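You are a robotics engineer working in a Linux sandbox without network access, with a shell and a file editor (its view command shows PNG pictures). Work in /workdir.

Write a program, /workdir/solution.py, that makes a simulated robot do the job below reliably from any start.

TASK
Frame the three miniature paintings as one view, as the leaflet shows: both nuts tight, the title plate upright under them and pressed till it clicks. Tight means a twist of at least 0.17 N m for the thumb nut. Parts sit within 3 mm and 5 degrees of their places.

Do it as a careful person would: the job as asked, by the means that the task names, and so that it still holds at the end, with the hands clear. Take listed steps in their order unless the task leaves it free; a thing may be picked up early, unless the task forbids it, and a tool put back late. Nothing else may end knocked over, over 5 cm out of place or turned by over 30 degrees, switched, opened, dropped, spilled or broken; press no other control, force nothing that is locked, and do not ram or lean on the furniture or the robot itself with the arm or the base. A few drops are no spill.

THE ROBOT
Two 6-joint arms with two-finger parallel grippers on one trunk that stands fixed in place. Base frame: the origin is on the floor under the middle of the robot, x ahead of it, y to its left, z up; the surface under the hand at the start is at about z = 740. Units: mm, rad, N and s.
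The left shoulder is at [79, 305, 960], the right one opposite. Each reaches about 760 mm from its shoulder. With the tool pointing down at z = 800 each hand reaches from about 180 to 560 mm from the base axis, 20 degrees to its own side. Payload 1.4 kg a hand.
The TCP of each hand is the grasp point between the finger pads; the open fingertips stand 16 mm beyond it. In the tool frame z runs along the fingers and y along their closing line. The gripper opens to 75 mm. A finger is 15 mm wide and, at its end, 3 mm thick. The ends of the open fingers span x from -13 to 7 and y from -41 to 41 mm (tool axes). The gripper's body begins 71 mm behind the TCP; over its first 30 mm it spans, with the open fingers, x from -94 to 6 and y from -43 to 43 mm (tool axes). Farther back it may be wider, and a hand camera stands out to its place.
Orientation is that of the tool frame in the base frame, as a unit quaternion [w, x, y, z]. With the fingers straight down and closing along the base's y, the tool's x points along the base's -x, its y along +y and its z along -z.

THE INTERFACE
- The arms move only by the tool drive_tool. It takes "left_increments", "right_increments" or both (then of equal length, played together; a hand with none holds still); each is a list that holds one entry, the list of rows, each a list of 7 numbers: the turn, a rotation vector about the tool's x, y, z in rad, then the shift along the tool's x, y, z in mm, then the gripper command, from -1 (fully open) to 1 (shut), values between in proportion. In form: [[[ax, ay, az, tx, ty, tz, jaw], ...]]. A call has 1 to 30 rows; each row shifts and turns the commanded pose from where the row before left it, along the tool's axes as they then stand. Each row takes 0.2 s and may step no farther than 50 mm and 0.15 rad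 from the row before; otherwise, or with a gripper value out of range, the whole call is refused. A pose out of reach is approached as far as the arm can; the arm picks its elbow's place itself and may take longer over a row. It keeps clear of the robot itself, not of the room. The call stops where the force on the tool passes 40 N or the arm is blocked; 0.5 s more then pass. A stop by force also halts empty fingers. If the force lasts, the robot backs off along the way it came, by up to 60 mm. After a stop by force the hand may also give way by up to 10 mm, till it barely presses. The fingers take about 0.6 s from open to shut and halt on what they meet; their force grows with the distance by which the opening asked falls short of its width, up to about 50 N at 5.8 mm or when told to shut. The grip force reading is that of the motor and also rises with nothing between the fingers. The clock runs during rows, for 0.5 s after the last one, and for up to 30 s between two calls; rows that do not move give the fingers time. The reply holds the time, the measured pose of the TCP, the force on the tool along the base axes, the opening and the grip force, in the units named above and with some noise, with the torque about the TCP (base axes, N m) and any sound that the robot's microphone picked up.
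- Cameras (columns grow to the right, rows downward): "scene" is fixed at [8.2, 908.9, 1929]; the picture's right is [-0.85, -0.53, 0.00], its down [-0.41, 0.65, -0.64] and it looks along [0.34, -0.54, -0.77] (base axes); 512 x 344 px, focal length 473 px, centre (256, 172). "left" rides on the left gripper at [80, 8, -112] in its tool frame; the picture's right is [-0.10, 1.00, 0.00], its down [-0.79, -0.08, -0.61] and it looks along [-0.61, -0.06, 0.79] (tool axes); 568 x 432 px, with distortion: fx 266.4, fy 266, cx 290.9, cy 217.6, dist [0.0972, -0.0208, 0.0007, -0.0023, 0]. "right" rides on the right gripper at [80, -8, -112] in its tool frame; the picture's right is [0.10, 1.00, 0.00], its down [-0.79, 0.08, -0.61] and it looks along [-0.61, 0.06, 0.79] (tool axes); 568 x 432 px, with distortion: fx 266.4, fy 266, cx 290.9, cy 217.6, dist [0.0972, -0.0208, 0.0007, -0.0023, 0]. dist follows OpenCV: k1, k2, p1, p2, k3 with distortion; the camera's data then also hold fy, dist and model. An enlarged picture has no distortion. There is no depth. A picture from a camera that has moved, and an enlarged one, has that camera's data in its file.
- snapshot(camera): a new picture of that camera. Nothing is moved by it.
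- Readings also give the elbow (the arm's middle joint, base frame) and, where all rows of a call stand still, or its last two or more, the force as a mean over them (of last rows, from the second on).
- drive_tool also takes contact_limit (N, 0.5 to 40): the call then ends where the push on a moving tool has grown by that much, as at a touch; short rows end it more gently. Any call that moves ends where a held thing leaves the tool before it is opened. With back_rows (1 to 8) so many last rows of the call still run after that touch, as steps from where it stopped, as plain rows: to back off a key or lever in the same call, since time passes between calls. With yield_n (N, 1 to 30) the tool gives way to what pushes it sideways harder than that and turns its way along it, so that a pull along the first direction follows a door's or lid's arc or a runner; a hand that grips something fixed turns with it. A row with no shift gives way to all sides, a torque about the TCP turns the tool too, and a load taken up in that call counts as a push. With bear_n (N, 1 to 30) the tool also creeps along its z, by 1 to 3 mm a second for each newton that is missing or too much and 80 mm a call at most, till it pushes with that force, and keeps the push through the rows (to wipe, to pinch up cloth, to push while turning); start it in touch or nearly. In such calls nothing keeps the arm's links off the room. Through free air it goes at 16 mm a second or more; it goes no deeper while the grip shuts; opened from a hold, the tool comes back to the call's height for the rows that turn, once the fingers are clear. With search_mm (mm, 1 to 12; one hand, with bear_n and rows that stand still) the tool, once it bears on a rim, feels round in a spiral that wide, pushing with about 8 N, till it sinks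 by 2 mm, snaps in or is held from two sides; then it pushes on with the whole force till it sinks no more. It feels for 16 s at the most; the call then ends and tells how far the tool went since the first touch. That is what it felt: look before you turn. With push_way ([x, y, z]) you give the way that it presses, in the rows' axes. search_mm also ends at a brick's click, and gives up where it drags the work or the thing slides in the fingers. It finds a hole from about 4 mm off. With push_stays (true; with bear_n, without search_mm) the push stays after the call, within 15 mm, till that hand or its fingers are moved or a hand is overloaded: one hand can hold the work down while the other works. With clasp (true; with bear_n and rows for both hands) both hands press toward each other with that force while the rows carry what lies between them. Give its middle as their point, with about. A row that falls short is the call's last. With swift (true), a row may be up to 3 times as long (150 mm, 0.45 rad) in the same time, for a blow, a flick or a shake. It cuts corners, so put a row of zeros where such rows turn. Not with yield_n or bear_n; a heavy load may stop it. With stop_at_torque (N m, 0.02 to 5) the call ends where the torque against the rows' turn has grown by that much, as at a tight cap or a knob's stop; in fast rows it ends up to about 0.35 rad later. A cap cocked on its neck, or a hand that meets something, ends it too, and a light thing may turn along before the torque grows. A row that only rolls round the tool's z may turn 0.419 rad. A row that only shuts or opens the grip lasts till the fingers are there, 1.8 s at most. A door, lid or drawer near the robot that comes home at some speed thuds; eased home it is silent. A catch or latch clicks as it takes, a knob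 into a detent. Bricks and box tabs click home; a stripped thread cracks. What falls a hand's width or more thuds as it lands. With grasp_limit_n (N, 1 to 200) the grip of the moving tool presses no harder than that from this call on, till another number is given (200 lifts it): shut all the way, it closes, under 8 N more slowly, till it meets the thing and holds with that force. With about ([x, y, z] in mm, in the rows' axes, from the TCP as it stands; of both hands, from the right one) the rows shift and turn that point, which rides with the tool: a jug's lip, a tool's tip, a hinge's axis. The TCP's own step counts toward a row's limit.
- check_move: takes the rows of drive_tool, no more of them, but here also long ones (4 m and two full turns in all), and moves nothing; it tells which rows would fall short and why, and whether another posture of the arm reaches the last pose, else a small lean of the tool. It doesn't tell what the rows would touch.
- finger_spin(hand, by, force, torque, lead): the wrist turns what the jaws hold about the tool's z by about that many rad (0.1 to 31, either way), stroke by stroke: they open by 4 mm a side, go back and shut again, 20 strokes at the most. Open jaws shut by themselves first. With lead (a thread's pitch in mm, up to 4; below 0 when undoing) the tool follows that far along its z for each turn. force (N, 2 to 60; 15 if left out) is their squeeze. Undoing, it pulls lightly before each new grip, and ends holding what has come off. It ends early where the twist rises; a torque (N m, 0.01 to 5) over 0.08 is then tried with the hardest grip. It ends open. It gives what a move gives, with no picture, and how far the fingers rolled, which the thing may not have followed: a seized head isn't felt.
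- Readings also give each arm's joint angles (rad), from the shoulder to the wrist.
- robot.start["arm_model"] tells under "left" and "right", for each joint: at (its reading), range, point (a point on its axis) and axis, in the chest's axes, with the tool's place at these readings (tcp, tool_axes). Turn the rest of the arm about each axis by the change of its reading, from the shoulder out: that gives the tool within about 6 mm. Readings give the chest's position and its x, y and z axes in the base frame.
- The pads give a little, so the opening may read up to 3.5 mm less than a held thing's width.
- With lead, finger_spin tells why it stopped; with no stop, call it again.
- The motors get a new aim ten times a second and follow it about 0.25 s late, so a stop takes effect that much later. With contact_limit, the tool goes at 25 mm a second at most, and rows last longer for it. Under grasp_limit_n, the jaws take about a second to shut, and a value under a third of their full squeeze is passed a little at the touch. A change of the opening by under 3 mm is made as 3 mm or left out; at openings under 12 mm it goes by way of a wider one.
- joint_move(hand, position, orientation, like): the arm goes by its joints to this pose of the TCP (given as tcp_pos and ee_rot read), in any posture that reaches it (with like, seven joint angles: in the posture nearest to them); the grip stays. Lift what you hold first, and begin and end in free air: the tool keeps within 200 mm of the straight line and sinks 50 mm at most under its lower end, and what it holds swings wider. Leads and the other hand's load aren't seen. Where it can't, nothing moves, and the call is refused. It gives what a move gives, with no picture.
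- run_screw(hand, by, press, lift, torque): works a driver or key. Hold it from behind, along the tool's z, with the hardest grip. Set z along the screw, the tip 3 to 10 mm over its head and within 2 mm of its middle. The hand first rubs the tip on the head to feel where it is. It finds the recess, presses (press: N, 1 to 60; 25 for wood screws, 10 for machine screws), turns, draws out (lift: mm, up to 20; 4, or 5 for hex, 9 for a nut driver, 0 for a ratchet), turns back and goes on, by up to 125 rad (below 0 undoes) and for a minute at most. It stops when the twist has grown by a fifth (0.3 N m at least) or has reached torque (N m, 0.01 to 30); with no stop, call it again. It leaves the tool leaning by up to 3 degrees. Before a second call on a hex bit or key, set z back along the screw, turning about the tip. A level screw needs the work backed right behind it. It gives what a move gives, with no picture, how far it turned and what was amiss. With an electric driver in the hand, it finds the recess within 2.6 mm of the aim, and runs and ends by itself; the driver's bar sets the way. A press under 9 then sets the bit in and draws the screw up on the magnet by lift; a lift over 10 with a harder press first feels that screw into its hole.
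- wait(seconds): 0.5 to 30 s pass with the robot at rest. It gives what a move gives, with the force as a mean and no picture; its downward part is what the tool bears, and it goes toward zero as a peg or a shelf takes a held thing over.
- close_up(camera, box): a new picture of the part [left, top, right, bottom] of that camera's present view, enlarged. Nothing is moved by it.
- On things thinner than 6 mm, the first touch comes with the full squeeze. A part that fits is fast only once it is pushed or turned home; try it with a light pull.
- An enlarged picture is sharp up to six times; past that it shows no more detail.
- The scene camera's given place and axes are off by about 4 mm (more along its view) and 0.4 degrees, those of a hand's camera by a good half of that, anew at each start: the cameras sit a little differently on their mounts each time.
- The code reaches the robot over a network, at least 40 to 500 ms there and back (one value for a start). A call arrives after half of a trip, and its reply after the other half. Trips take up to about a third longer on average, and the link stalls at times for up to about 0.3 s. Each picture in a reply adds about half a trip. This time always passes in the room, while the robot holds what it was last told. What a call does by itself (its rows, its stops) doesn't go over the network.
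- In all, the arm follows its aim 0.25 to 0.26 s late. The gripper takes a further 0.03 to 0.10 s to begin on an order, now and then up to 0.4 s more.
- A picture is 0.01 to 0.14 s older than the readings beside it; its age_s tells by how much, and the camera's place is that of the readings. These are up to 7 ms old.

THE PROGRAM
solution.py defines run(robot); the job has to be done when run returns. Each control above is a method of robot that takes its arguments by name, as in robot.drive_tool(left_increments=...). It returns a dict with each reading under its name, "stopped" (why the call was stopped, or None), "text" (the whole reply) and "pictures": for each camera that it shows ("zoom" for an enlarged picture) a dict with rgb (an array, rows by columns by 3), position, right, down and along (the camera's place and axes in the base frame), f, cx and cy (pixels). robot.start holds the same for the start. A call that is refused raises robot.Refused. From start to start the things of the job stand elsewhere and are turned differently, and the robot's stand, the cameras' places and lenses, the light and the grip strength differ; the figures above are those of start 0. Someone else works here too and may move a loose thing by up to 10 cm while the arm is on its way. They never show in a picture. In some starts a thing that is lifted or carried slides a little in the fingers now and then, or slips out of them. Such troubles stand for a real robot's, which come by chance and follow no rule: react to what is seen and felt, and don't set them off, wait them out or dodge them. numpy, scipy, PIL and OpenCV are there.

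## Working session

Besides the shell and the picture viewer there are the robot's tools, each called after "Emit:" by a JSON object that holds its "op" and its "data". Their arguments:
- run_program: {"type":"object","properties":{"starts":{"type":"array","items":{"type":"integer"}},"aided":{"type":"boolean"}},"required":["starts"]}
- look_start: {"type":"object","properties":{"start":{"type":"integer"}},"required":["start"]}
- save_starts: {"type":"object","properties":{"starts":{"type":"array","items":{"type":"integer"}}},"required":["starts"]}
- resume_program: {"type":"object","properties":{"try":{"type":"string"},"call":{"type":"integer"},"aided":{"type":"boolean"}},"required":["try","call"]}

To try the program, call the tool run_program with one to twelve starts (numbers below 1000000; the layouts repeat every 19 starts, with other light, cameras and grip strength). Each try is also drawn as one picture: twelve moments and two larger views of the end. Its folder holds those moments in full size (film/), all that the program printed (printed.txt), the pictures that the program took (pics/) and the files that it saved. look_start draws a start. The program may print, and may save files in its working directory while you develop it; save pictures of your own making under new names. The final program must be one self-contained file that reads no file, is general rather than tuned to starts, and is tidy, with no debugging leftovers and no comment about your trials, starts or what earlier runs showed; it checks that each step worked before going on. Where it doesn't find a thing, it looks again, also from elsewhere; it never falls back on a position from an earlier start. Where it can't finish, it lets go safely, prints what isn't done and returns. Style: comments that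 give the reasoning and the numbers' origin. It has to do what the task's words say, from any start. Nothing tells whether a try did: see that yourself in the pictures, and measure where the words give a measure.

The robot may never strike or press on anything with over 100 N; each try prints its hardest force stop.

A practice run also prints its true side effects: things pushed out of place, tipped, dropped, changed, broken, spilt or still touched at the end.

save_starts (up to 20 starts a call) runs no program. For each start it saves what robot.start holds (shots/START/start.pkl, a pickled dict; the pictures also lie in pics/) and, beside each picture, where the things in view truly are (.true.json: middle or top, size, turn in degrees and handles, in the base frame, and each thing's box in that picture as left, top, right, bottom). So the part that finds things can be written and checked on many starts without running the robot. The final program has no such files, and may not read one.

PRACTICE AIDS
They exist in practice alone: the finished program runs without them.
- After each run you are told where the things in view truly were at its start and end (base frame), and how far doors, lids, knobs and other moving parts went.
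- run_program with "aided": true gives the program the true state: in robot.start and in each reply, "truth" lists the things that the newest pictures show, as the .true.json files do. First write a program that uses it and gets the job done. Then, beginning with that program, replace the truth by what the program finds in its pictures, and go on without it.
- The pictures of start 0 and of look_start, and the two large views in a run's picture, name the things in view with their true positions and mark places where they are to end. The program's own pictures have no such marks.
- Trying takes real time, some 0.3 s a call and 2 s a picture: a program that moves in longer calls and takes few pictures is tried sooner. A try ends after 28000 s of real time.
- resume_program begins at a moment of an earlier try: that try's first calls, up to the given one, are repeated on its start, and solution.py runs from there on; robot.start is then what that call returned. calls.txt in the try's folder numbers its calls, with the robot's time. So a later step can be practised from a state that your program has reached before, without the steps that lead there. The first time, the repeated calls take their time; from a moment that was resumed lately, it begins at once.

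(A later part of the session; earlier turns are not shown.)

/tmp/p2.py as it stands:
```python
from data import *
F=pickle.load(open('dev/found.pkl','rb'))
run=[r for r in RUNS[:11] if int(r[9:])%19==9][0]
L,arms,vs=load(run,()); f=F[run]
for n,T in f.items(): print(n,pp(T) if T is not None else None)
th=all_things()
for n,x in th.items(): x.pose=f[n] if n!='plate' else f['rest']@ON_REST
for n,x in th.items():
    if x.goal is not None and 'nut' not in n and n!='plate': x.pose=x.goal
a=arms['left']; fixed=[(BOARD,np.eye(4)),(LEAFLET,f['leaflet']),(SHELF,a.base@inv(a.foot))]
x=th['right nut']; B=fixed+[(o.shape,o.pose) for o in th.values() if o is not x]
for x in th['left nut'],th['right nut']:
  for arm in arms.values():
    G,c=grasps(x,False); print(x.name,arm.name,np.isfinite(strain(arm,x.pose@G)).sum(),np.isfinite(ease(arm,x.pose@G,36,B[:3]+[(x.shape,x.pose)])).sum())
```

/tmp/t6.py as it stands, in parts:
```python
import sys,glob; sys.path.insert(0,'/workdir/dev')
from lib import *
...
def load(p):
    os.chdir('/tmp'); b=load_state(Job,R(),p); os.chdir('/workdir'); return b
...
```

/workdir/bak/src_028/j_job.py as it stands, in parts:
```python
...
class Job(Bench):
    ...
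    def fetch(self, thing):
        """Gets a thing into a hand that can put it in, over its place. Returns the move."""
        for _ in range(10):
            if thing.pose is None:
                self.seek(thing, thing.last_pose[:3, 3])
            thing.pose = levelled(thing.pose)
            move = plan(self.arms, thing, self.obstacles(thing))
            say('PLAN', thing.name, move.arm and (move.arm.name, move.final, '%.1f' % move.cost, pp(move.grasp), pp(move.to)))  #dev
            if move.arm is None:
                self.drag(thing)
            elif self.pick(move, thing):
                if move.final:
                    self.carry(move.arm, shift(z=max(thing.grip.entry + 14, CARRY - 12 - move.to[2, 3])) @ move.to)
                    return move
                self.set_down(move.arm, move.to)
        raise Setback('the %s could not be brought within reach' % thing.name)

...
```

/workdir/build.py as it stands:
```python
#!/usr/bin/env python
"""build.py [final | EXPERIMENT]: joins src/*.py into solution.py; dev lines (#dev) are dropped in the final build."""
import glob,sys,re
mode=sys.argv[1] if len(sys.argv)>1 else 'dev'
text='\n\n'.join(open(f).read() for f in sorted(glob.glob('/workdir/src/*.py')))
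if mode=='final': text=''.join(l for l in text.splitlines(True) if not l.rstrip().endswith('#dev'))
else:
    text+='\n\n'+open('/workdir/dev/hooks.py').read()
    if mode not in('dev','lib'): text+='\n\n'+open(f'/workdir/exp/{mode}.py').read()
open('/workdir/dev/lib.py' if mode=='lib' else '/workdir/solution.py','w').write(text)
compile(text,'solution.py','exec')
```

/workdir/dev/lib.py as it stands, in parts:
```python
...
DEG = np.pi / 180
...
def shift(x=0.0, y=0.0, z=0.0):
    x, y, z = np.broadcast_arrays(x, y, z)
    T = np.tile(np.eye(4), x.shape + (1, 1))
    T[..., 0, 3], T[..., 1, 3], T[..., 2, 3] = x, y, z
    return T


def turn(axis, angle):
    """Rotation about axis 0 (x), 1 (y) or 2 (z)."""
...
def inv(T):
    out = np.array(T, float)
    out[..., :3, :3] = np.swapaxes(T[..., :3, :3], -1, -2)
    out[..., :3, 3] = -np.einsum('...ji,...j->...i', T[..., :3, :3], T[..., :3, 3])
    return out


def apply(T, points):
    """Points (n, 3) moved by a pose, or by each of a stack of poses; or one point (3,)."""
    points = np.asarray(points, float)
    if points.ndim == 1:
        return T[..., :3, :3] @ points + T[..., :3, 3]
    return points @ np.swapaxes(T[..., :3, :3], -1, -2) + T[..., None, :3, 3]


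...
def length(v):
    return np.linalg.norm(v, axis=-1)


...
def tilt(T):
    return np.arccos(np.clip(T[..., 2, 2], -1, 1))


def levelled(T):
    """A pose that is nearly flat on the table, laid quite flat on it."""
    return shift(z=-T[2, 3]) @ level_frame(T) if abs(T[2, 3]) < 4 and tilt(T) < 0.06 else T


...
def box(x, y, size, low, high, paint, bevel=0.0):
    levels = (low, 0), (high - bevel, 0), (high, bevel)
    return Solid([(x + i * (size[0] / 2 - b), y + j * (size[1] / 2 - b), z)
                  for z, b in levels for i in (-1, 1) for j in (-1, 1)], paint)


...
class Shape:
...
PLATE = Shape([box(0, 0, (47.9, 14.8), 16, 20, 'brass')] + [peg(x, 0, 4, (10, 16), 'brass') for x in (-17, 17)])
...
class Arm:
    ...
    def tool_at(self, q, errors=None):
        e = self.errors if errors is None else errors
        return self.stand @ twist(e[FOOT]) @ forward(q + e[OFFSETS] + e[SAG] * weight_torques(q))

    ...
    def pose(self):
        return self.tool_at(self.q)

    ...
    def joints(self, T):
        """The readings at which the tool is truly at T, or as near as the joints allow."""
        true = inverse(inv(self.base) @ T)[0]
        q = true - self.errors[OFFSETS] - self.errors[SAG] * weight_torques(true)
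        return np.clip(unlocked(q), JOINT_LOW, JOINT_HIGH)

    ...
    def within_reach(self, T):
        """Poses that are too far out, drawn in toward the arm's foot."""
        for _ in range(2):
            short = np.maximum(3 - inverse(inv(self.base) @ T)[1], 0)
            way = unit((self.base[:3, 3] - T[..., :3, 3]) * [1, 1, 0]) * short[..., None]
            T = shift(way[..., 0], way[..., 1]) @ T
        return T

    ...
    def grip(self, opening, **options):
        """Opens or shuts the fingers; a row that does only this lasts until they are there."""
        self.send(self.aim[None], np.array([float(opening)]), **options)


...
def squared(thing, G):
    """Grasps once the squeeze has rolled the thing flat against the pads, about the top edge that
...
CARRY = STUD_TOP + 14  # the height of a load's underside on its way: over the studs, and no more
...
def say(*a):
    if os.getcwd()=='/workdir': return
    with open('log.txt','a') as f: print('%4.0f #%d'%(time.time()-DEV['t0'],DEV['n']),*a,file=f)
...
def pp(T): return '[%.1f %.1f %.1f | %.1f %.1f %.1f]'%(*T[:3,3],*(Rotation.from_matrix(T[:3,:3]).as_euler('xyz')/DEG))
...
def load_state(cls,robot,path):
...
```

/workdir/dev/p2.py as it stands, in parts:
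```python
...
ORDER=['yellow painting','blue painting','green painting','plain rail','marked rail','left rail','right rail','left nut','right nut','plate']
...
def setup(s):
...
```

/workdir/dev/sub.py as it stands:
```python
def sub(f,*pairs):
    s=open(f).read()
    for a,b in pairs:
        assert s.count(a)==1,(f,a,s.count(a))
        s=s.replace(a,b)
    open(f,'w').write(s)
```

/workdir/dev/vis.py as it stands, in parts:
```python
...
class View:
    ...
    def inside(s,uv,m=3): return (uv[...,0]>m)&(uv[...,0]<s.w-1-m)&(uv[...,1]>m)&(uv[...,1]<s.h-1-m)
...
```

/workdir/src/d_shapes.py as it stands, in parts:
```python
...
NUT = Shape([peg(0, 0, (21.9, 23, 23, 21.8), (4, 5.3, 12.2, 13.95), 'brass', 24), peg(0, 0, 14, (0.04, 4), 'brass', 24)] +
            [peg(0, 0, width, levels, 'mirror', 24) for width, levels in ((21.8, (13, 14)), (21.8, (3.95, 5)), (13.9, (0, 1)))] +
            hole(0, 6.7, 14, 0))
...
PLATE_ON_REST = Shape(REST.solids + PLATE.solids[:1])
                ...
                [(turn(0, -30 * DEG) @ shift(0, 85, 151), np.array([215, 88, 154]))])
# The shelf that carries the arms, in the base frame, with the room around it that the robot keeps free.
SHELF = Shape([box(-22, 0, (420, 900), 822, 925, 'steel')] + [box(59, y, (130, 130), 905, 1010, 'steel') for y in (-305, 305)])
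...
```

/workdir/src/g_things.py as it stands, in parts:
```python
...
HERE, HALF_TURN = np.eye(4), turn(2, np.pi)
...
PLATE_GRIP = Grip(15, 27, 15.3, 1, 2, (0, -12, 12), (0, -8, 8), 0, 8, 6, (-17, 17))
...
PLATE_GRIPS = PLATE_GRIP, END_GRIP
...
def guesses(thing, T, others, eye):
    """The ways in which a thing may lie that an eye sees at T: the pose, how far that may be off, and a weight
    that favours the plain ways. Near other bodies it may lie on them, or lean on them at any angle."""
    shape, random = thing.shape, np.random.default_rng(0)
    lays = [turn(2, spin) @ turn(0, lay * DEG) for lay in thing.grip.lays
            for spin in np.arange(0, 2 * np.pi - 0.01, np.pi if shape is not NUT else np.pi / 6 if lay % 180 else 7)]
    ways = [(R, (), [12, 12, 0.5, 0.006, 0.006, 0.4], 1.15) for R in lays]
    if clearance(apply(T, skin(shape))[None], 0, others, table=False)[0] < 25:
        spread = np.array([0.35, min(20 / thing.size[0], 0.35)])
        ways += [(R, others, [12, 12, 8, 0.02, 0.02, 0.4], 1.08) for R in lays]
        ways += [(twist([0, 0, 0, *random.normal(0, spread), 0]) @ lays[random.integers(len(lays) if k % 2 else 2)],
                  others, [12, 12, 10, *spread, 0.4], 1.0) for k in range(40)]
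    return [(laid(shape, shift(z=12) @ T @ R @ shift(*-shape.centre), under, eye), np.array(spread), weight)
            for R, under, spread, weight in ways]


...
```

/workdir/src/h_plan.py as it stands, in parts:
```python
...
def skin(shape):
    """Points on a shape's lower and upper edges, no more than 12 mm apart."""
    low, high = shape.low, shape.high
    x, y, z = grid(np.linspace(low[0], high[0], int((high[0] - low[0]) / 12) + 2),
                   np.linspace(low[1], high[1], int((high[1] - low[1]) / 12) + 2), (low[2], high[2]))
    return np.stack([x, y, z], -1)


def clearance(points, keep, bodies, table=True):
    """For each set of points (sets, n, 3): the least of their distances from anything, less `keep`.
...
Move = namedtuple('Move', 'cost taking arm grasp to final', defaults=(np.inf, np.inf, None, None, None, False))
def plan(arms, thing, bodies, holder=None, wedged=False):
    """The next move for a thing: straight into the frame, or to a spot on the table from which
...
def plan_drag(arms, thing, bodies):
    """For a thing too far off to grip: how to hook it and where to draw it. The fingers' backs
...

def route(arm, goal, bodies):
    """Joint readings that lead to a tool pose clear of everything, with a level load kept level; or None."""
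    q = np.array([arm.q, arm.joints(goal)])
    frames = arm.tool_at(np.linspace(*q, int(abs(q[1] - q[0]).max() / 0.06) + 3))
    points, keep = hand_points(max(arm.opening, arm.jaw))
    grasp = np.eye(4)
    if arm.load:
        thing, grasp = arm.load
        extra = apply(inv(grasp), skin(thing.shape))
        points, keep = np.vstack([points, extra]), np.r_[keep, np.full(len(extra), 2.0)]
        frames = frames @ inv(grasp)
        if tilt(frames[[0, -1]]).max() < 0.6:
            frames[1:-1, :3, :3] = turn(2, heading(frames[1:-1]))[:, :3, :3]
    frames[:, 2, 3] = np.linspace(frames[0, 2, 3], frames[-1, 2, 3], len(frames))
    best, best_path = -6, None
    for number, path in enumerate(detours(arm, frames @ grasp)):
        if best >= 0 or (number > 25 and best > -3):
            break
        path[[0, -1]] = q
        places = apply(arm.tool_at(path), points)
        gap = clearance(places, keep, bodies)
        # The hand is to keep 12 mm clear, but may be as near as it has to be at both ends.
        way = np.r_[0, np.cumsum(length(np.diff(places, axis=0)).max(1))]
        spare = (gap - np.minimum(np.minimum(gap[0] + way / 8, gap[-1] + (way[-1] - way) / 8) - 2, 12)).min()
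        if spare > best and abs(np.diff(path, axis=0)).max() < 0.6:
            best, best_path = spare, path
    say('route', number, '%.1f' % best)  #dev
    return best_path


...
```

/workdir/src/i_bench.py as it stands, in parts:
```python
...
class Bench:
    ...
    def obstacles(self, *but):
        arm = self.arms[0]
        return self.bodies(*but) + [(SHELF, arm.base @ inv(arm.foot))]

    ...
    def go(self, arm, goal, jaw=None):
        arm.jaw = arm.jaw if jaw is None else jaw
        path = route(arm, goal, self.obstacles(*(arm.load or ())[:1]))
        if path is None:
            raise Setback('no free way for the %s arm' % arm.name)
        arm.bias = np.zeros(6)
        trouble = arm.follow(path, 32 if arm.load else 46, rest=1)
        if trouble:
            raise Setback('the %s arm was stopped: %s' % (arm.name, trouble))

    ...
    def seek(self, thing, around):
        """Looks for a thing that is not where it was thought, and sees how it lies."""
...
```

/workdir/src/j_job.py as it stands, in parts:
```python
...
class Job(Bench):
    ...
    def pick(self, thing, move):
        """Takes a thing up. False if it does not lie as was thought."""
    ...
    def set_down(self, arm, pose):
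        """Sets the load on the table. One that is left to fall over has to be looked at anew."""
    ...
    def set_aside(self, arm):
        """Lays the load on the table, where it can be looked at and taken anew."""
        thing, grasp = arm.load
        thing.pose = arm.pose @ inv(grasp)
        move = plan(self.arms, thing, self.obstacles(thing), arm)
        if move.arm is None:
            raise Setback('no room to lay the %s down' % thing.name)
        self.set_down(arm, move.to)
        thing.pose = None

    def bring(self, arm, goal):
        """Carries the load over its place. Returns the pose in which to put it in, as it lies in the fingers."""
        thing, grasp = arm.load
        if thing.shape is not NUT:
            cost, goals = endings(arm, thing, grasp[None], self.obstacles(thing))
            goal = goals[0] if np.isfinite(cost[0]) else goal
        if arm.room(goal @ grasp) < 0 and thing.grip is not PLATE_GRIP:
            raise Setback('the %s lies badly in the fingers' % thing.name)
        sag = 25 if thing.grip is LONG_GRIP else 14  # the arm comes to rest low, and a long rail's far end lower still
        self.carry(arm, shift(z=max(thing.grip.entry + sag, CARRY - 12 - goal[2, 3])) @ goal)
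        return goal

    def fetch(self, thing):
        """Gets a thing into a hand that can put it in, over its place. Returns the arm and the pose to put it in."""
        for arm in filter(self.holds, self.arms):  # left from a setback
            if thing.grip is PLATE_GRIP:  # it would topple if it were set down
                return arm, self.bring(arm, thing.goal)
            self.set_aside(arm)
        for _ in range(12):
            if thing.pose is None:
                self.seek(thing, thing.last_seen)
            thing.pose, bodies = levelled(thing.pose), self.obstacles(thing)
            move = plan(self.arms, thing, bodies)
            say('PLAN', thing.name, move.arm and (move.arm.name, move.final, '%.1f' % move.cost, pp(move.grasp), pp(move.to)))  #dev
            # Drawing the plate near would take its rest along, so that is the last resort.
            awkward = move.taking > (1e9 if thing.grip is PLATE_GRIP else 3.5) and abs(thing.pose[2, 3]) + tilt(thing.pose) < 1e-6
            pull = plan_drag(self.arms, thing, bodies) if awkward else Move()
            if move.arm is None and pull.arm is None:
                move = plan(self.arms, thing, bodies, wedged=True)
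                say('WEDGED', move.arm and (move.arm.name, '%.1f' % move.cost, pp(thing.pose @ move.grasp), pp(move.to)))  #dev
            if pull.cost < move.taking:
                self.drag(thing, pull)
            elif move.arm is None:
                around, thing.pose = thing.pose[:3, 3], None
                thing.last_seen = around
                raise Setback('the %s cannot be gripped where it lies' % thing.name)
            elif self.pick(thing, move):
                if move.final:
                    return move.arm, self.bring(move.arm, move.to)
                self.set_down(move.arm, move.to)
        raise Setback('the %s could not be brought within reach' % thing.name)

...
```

```bash
cd /workdir; for s in 115 116; do awk '/===== left nut/{p=1} /===== plate/{p=0} p' runs/040_start$s/log.txt | grep "LIE\|DROP\|WEDGED" | cut -c1-150 | sed 's/ [01]\.[0-9]*(1\..*//'; done; cat dev/p3.py | head -40; cat > /tmp/e6.py <<'EOF'
import sys; sys.path.insert(0,'/workdir/dev')
from sub import sub
sub('/workdir/src/g_things.py',
('''    lays = [turn(2, spin) @ turn(0, lay * DEG) for lay in thing.grip.lays
            for spin in np.arange(0, 2 * np.pi - 0.01, np.pi if shape is not NUT else np.pi / 6 if lay % 180 else 7)]
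''','''    step = 30 if shape is NUT else 180 if thing.slim else 90  # the map tells only a slim thing's heading
    lays = [turn(2, spin * DEG) @ turn(0, lay * DEG) for lay in thing.grip.lays
            for spin in range(0, 1 if shape is NUT and lay % 180 == 0 else 360, step)]
'''),
("lays[random.integers(len(lays) if k % 2 else 2)]","lays[random.integers(len(lays) if k % 2 else 2)]"))
sub('/workdir/src/d_shapes.py',
('''# The shelf that carries''','''# The room over the frame's inside. What falls there may end in the narrow gaps round the paintings.
WELL = Shape([box(0, 0, (258, 86), 0, 400, 'card')])
# The shelf that carries'''))
sub('/workdir/src/h_plan.py',
('''def route(arm, goal, bodies):
    """Joint readings that lead to a tool pose clear of everything, with a level load kept level; or None."""
''','''def route(arm, goal, bodies, shunned=()):
    """Joint readings that lead to a tool pose clear of everything, with a level load kept level; or None.
    The load keeps 30 mm from the shunned bodies, too."""
'''),
('''        gap = clearance(places, keep, bodies)
        # The hand is to keep 12 mm clear, but may be as near as it has to be at both ends.
        way = np.r_[0, np.cumsum(length(np.diff(places, axis=0)).max(1))]
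        spare = (gap - np.minimum(np.minimum(gap[0] + way / 8, gap[-1] + (way[-1] - way) / 8) - 2, 12)).min()
''','''        way = np.r_[0, np.cumsum(length(np.diff(places, axis=0)).max(1))]
        spare = leeway(clearance(places, keep, bodies), way / 8, 12)
        if shunned:
            spare = min(spare, leeway(clearance(places[:, -len(extra):], 0, shunned, table=False), way / 3, 30))
'''),
('''def route(''','''def leeway(gaps, rise, wanted):
    """How much more than wanted a path keeps clear. At both ends it may be as near as it has to be, plus this rise."""
    return (gaps - np.minimum(np.minimum(gaps[0] + rise, gaps[-1] + rise[-1] - rise) - 2, wanted)).min()


def route('''))
sub('/workdir/src/i_bench.py',
('''        path = route(arm, goal, self.obstacles(*(arm.load or ())[:1]))
        if path is None:
''','''        bodies = self.obstacles(*(arm.load or ())[:1])
        # The plate is too flat to be got out of those gaps again, so it is carried round the frame's front.
        path = route(arm, goal, bodies, [(WELL, HERE)]) if arm.load and arm.load[0].grip in PLATE_GRIPS else None
        path = route(arm, goal, bodies) if path is None else path
        if path is None:
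'''))
sub('/workdir/src/j_job.py',
('''        self.set_down(arm, move.to)
        thing.pose = None

    def bring(''','''        self.set_down(arm, move.to)

    def options(self, thing, *without):
        """The best move by gripping a thing, the best by dragging it, and the lesser of their costs."""
        bodies = self.obstacles(thing, *without)
        move = plan(self.arms, thing, bodies)
        # Drawing the plate near would take its rest along, so that is the last resort.
        awkward = move.taking > (1e9 if thing.grip is PLATE_GRIP else 3.5) and abs(thing.pose[2, 3]) + tilt(thing.pose) < 1e-6
        pull = plan_drag(self.arms, thing, bodies) if awkward else Move()
        return move, pull, min(move.taking, pull.cost)

    def make_room(self, thing, effort):
        """Moves a loose part away, if without it a thing would be much easier to get. True if there is one."""
        points = apply(thing.pose[None], skin(thing.shape))
        for other in self.things.values():
            loose = other is not thing and other.pose is not None and not other.placed and other.shape is not PLATE_ON_REST
            if loose and clearance(points, 30, [(other.shape, other.pose)], table=False)[0] < 30:
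                other.pose = levelled(other.pose)
                move = plan(self.arms, other, self.obstacles(other))
                say('ROOM', other.name, '%.1f' % effort, '%.1f' % move.taking, '%.1f' % self.options(thing, other)[2])  #dev
                if move.taking < effort and self.options(thing, other)[2] < effort - 2:
                    if self.pick(other, move):
                        self.set_aside(move.arm)
                    return True
        return False

    def bring('''),
('''            if thing.grip is PLATE_GRIP:  # it would topple if it were set down
                return arm, self.bring(arm, thing.goal)
            self.set_aside(arm)
''','''            held = arm.load[0]
            if held.grip is PLATE_GRIP:  # it would topple if it were set down
                return arm, self.bring(arm, thing.goal)
            self.set_aside(arm)
            self.seek(held, held.last_seen)
'''),
('''            thing.pose, bodies = levelled(thing.pose), self.obstacles(thing)
            move = plan(self.arms, thing, bodies)
''','''            thing.pose = levelled(thing.pose)
            move, pull, effort = self.options(thing)
'''),
('''            # Drawing the plate near would take its rest along, so that is the last resort.
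            awkward = move.taking > (1e9 if thing.grip is PLATE_GRIP else 3.5) and abs(thing.pose[2, 3]) + tilt(thing.pose) < 1e-6
            pull = plan_drag(self.arms, thing, bodies) if awkward else Move()
            if move.arm is None and pull.arm is None:
                move = plan(self.arms, thing, bodies, wedged=True)
''','''            if effort > 5 and self.make_room(thing, effort):
                continue
            if move.arm is None and pull.arm is None:
                move = plan(self.arms, thing, self.obstacles(thing), wedged=True)
'''))
EOF
./py /tmp/e6.py; ./build.py lib; cat > /tmp/t7.py <<'EOF'
import sys; sys.path.insert(0,'/tmp')
from t6 import *
b=load(sorted(glob.glob('/workdir/runs/040_start113/state/*blue*.pkl'))[0]); t=b.things['green painting']; o=b.things['plain rail']
o.pose=levelled(o.pose); m=plan(b.arms,o,b.obstacles(o)); print('rail',m.taking,m.final,pp(m.to))
for T in levelled(t.pose),shift(-350.7,163.5)@turn(2,176.2*DEG),shift(-374.6,174)@turn(2,169*DEG):
    t.pose=T
    for w in (),(o,):
        m,p,e=b.options(t,*w); print(len(w),m.taking,p.cost,p.arm and pp(p.to))
EOF
export OMP_NUM_THREADS=1 OPENBLAS_NUM_THREADS=1; ./py /tmp/t7.py
```

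```text
1300 #344 DROP left nut 2 table [-290.6 -94.0 69.3 | -70.0 -13.8 87.0]
1331 #355 LIE left nut 0.72 [-284.7 -94.0 0.1 | -0.0 0.0 3.7] tilt 0 TRUE [ 1.  2. -0.] yaw 50.0 tilt 0
1498 #400 DROP right nut 3 groove [-72.0 -41.7 54.0 | 7.1 4.1 4.2]
1548 #413 LIE right nut 0.57 [-68.7 -40.8 35.0 | 38.5 38.3 141.9] tilt 52 TRUE [-0. -1. -2.] yaw 75.0 tilt 50
1476 #356 DROP left nut 3 groove [-40.8 -41.6 59.5 | 2.9 0.8 -2.9]
1535 #370 LIE left nut 0.60 [-41.8 -41.4 34.4 | 45.1 -0.1 179.4] tilt 45 TRUE [-1.  0. -2.] yaw -92.0 tilt 48
1761 #432 DROP right nut 0 table [-141.2 -229.6 55.3 | -0.5 -1.7 -159.0]
1794 #444 LIE right nut 0.70 [-138.6 -235.3 0.1 | -0.0 -0.0 -2.4] tilt 0 TRUE [-0.  1. -0.] yaw -41.0 tilt 0
"""offline righting plans"""
from p2 import *
def fall(x,T):
    a=tilt(T)/DEG
    edges={0:(45,135),44:(41,120),48:(75,105)}[x.grip.lays[0] if x.grip is END_GRIP else 44 if x.shape is NUT else 0]
    to=(x.grip.lays[0] if a<edges[0] else 90 if a<edges[1] else 180)*DEG
    ax=unit(np.cross(UP,T[:3,2])); R=twist(np.r_[0,0,0,ax*(to-tilt(T))]); out=shift(*T[:3,3])@R@shift(*-T[:3,3])@T
    return shift(z=-apply(out,x.shape.points)[:,2].min())@out
rng=np.random.default_rng(int(sys.argv[1]))
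for s in map(int,sys.argv[2:]):
    arms,th,fixed=setup(s)
    for n in ORDER:
        x=th[n]
        if n=='plate': x.shape,x.grip,x.size=PLATE,END_GRIP,(48,14)
        B=fixed+[(o.shape,o.pose) for o in th.values() if o is not x]
        for lay in x.grip.lays[n!='plate':] if n[:5] in('plain','left ','plate') else ():
            for k in range(200):
                T=shift(rng.uniform(-350,350),rng.uniform(-220,60))@turn(2,rng.uniform(0,6.3))@turn(0,lay*DEG)
                T=shift(z=-apply(T,x.shape.points)[:,2].min())@T
                if clearance(apply(T,skin(x.shape))[None],0,B,False)[0]>10: break
            x.pose=T; q='%d %-10s %3d (%4.0f %4.0f %4.0f): '%(s,n,lay,*T[:2,3],heading(T)/DEG); t=time.time()
            for i in range(5):
                m=plan(arms,x,B)
                if m.arm is None: q+='NONE'; break
                w=x.pose@m.grasp; q+='%s%.1f/%.1f lean%.0f'%(m.arm.name[0],m.cost,m.taking,np.arcsin(-w[2,0])/DEG*-1)
                if m.final: q+=' FINAL'; break
                q+=' to %.0f(%.0f,%.0f) > '%(tilt(m.to)/DEG,*m.to[:2,3]); x.pose=levelled(fall(x,m.to))
            print(q,'%.0fs'%(time.time()-t),flush=True)
        x.pose=x.goal
rail 0.2947344698833816 True [0.0 54.0 14.8 | 0.0 0.0 0.0]
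0 inf 6.941818567670548 [-351.7 147.4 0.0 | 0.0 0.0 -170.5]
1 inf 1.764069483686613 [-269.8 114.7 0.0 | 0.0 0.0 -170.5]
0 inf inf None
1 inf 1.5600073252652722 [-356.7 73.7 0.0 | 0.0 0.0 176.2]
0 inf 16.693325524177865 [-394.3 151.4 0.0 | 0.0 0.0 169.0]
1 inf 1.615647474090472 [-391.8 85.7 0.0 | 0.0 0.0 169.0]
```

```bash
cd /workdir; sed -n 1,22p dev/p2.py | cut -c1-220; cat > dev/p4.py <<'EOF'
"""offline: where make_room would act; the plate's route"""
from p2 import *
import lib
class R: start=None
os.chdir('/tmp'); b=load_state(Job,R(),'/workdir/runs/040_start113/state/042_survey.pkl'); os.chdir('/workdir')
for s in map(int,sys.argv[1:]):
    arms,th,fixed=setup(s); b.arms,b.things=arms,th
    b.obstacles=lambda *but: fixed+[(o.shape,o.pose) for o in th.values() if o not in but]
    q='%d: '%s
    def pick(o,m):
        global q; m.arm.load=o,squared(o,m.grasp); to=plan(arms,o,b.obstacles(o),m.arm).to; m.arm.load=None; q+='[moved %s %s]'%(o.name,pp(to)); o.pose=to; return False
    b.pick=pick
    for n in ORDER:
        x=th[n]; m,p,e=b.options(x); q+='%.1f%s '%(e,'D'*(p.cost<m.taking))
        if e>5 and b.make_room(x,e): q+='-> %.1f '%b.options(x)[2]
        if n=='plate':
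            if p.arm: x.pose=p.to; m=b.options(x)[0]
            a=m.arm; x.shape=PLATE; a.load=x,m.grasp; a.opening=a.jaw=14; a.q=a.joints(a.within_reach(shift(z=CARRY-10)@x.pose@m.grasp))
            log=[]; lib.say=lambda *v: log.append(v); t0=time.time()
            path=route(a,a.within_reach(shift(z=CARRY-12-m.to[2,3])@m.to@m.grasp),b.obstacles(x),[(WELL,HERE)])
            q+='| %s %.1fs '%(log,time.time()-t0)
            if path is not None:
                P=(a.tool_at(path)@inv(m.grasp))[:,:3,3]; q+=' '.join('(%.0f,%.0f,%.0f)'%tuple(v) for v in P[np.linspace(0,len(P)-1,7).astype(int)])
        x.pose,x.placed=x.goal,True
    print(q,flush=True)
EOF
export OMP_NUM_THREADS=1 OPENBLAS_NUM_THREADS=1; timeout 570 ./py dev/p4.py 18 0 1 2 3 4 5 6 7 8 9 10 11 12 13 14 15 16 17 2>&1 | cut -c1-330
```

```text
from data import *
ORDER=['yellow painting','blue painting','green painting','plain rail','marked rail','left rail','right rail','left nut','right nut','plate']
def gs(m,x):
    R=m.grasp@PAD; can=np.arctan(R[2,1]/R[1,1])/DEG*(x.grip.cant>0); le=np.arctan2(-R[2,0],-R[2,2])/DEG
    held=squared(x,m.grasp)
    return '%s%.1f(x%.0f l%.0f%s%s)'%(m.arm.name[0],m.cost,R[0,3],-le,' c%.0f'%can if abs(can)>1 else '',' ROLL%.0f/%.0f'%(tilt(m.to)/DEG,m.arm.room(m.to@held)) if tilt(m.to)>.01 else '')
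def setup(s):
    start=pickle.load(open(f'/workdir/shots/{s}/start.pkl','rb')); arms=[Arm(FakeRobot(start),h) for h in('left','right')]
    W=turn(2,np.pi/2)@shift(-BP[s][0][0],-BP[s][0][1],-740)
    for a in arms: a.stand=W@a.foot
    T=truth('start%d'%s); th=all_things(); g=lambda n:[p for k,p in T if k==n]
    P=g('miniature painting')
    for n,p in zip(ORDER[:3],P+[shift(-300,-150)]): th[n].pose=p
    th['plain rail'].pose=g('long frame rail')[0]; th['marked rail'].pose=g('marked long frame rail')[0]
    for k,n in(('rail','short frame rail'),('nut','thumb nut')):
        v=sorted(g(n)+[shift(-250,-250)]*(len(g(n))<2),key=lambda p:p[0,3]); th['left '+k].pose,th['right '+k].pose=v
    th['plate'].pose=g('title plate')[0]
    a=arms[0]; return arms,th,[(BOARD,np.eye(4)),(LEAFLET,shift(0,205)),(SHELF,a.base@inv(a.foot))]
if __name__=='__main__':
  for s in map(int,sys.argv[1:] or range(19)):
    arms,th,fixed=setup(s); out=[]; t=time.time()
    for n in ORDER:
Traceback (most recent call last):
  File "/workdir/dev/p4.py", line 14, in <module>
    x=th[n]; m,p,e=b.options(x); q+='%.1f%s '%(e,'D'*(p.cost<m.taking))
                                                 ~~~^^~~~~~~~~~~~~~~~~
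TypeError: can't multiply sequence by non-int of type 'numpy.bool'
```

```bash
cd /workdir; sed -i "s/'D'\*(p.cost<m.taking)/'D'*int(p.cost<m.taking)/" dev/p4.py; export OMP_NUM_THREADS=1 OPENBLAS_NUM_THREADS=1; timeout 570 ./py dev/p4.py 18 0 1 2 3 4 5 6 7 8 9 10 11 12 13 14 15 16 17 2>&1 | cut -c1-330
```

```text
18: 0.0 0.0 15.9D [moved plain rail [-30.0 -215.0 0.1 | 0.0 0.0 0.0]]-> 1.9 0.0 0.1 0.0 0.1 2.6D 0.9 0.9 | [('route', 8, '2.0')] 0.0s (301,49,52) (277,-74,52) (226,-93,51) (167,-97,51) (107,-112,50) (49,-139,50) (0,-54,50)
0: 0.0 0.0 0.1 4.5D 2.5 0.0 0.0 0.0 0.2 2.8 | [('route', 4, '1.5')] 0.0s (380,-13,52) (374,-51,52) (324,-64,51) (207,-70,51) (114,-98,50) (40,-117,50) (0,-53,50)
1: 0.1 0.0 0.0 1.0 0.1 5.2D 3.5D 0.0 0.9 0.3 | [('route', 8, '2.0')] 0.0s (317,31,52) (284,-64,52) (225,-99,51) (150,-94,51) (89,-102,50) (25,-110,50) (0,-54,50)
2: 0.0 4.4D 0.0 0.1 6.8D 0.7 0.0 0.0 0.2 0.0 | [('route', 4, '2.0')] 0.0s (364,-175,52) (364,-175,52) (299,-124,51) (207,-106,51) (118,-111,50) (37,-136,50) (0,-54,50)
3: 0.0 0.0 0.0 1.4 5.5D 5.6D 0.0 0.2 0.2 0.0 | [('route', 2, '0.2')] 0.0s (296,-132,52) (284,-149,52) (216,-111,51) (145,-90,51) (75,-85,50) (10,-93,50) (0,-54,50)
4: 0.1 0.0 0.2 0.0 26.5D 0.0 0.0 0.0 0.1 0.3 | [('route', 13, '2.0')] 0.1s (394,-17,52) (275,-202,52) (212,-171,51) (147,-155,51) (84,-152,50) (26,-161,50) (0,-54,50)
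5: 0.0 0.0 0.0 0.0 0.4 0.0 0.0 2.7D 0.1 0.0 | [('route', 4, '2.0')] 0.0s (293,-23,52) (281,-78,52) (236,-100,51) (156,-101,51) (77,-119,50) (26,-108,50) (0,-54,50)
6: 0.1 0.0 0.0 0.8 0.1 0.8 0.3 0.0 0.2 0.0 | [('route', 8, '2.0')] 0.0s (302,-11,52) (292,-90,52) (255,-127,51) (191,-133,51) (128,-153,50) (71,-157,50) (0,-54,50)
7: 0.0 0.0 0.0 3.2D 0.1 1.6 0.1 0.2 0.3 0.0 | [('route', 2, '1.7')] 0.0s (341,-168,52) (329,-180,52) (261,-132,51) (173,-95,51) (97,-84,50) (10,-93,50) (0,-54,50)
8: 0.3 0.0 0.0 2.3 1.2 4.9D 0.6 0.0 0.1 0.7 | [('route', 4, '2.0')] 0.0s (381,-43,52) (365,-93,52) (285,-86,51) (194,-85,51) (123,-99,50) (45,-132,50) (0,-54,50)
9: 0.0 0.1 0.4 0.4 2.1 0.0 0.6 0.0 0.1 0.0 | [('route', 4, '2.0')] 0.0s (251,-63,52) (249,-82,52) (227,-99,51) (150,-102,51) (75,-120,50) (26,-108,50) (0,-54,50)
10: 0.0 0.0 0.0 0.4 0.1 0.0 0.7 0.0 0.4 0.0 | [('route', 8, '2.0')] 0.0s (253,-28,52) (253,-77,52) (236,-127,51) (173,-137,51) (113,-161,50) (56,-137,50) (0,-54,50)
11: 0.0 0.1 0.1 1.1 4.1D 0.0 0.0 0.0 1.1 0.0 | [('route', 4, '2.0')] 0.0s (280,-144,52) (280,-144,52) (232,-126,51) (166,-115,51) (82,-122,50) (29,-123,50) (0,-54,50)
12: 0.0 0.0 0.2 6.6D 19.3D 0.0 0.2 0.0 0.0 0.8 | [('route', 8, '2.0')] 0.0s (377,7,52) (332,-82,52) (259,-107,51) (168,-92,51) (93,-95,50) (16,-104,50) (0,-54,50)
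13: 0.0 0.0 0.1 0.7 0.1 0.0 0.0 0.0 0.0 0.0 | [('route', 4, '2.0')] 0.0s (292,-53,52) (263,-106,52) (214,-116,51) (141,-95,51) (66,-92,50) (10,-93,50) (0,-54,50)
14: 0.2 0.0 0.0 2.8D 2.6D 6.2 0.0 0.1 0.1 0.0 | [('route', 8, '2.0')] 0.0s (317,-42,52) (314,-88,52) (276,-111,51) (204,-122,51) (134,-148,50) (71,-157,50) (0,-54,50)
15: 0.1 0.3 0.1 0.0 0.5 0.1 0.1 0.0 0.3 0.1 | [('route', 8, '2.0')] 0.0s (246,-7,52) (213,-101,52) (169,-141,51) (112,-133,51) (54,-137,50) (17,-113,50) (0,-54,50)
16: 0.1 0.0 0.0 4.6 0.4 0.0 0.0 0.0 0.2 0.0 | [('route', 8, '2.0')] 0.0s (262,2,52) (237,-95,52) (194,-137,51) (133,-134,51) (71,-145,50) (28,-121,50) (0,-54,50)
17: 0.1 3.4 1.7 0.0 0.1 0.0 0.0 0.0 0.0 0.0 | [('route', 8, '2.0')] 0.0s (307,-25,52) (305,-76,52) (270,-102,51) (202,-115,51) (137,-142,50) (78,-152,50) (0,-54,50)
```

```bash
cd /workdir; ./build.py all; cp -r src bak/src_041
```

```text
(no output)
```

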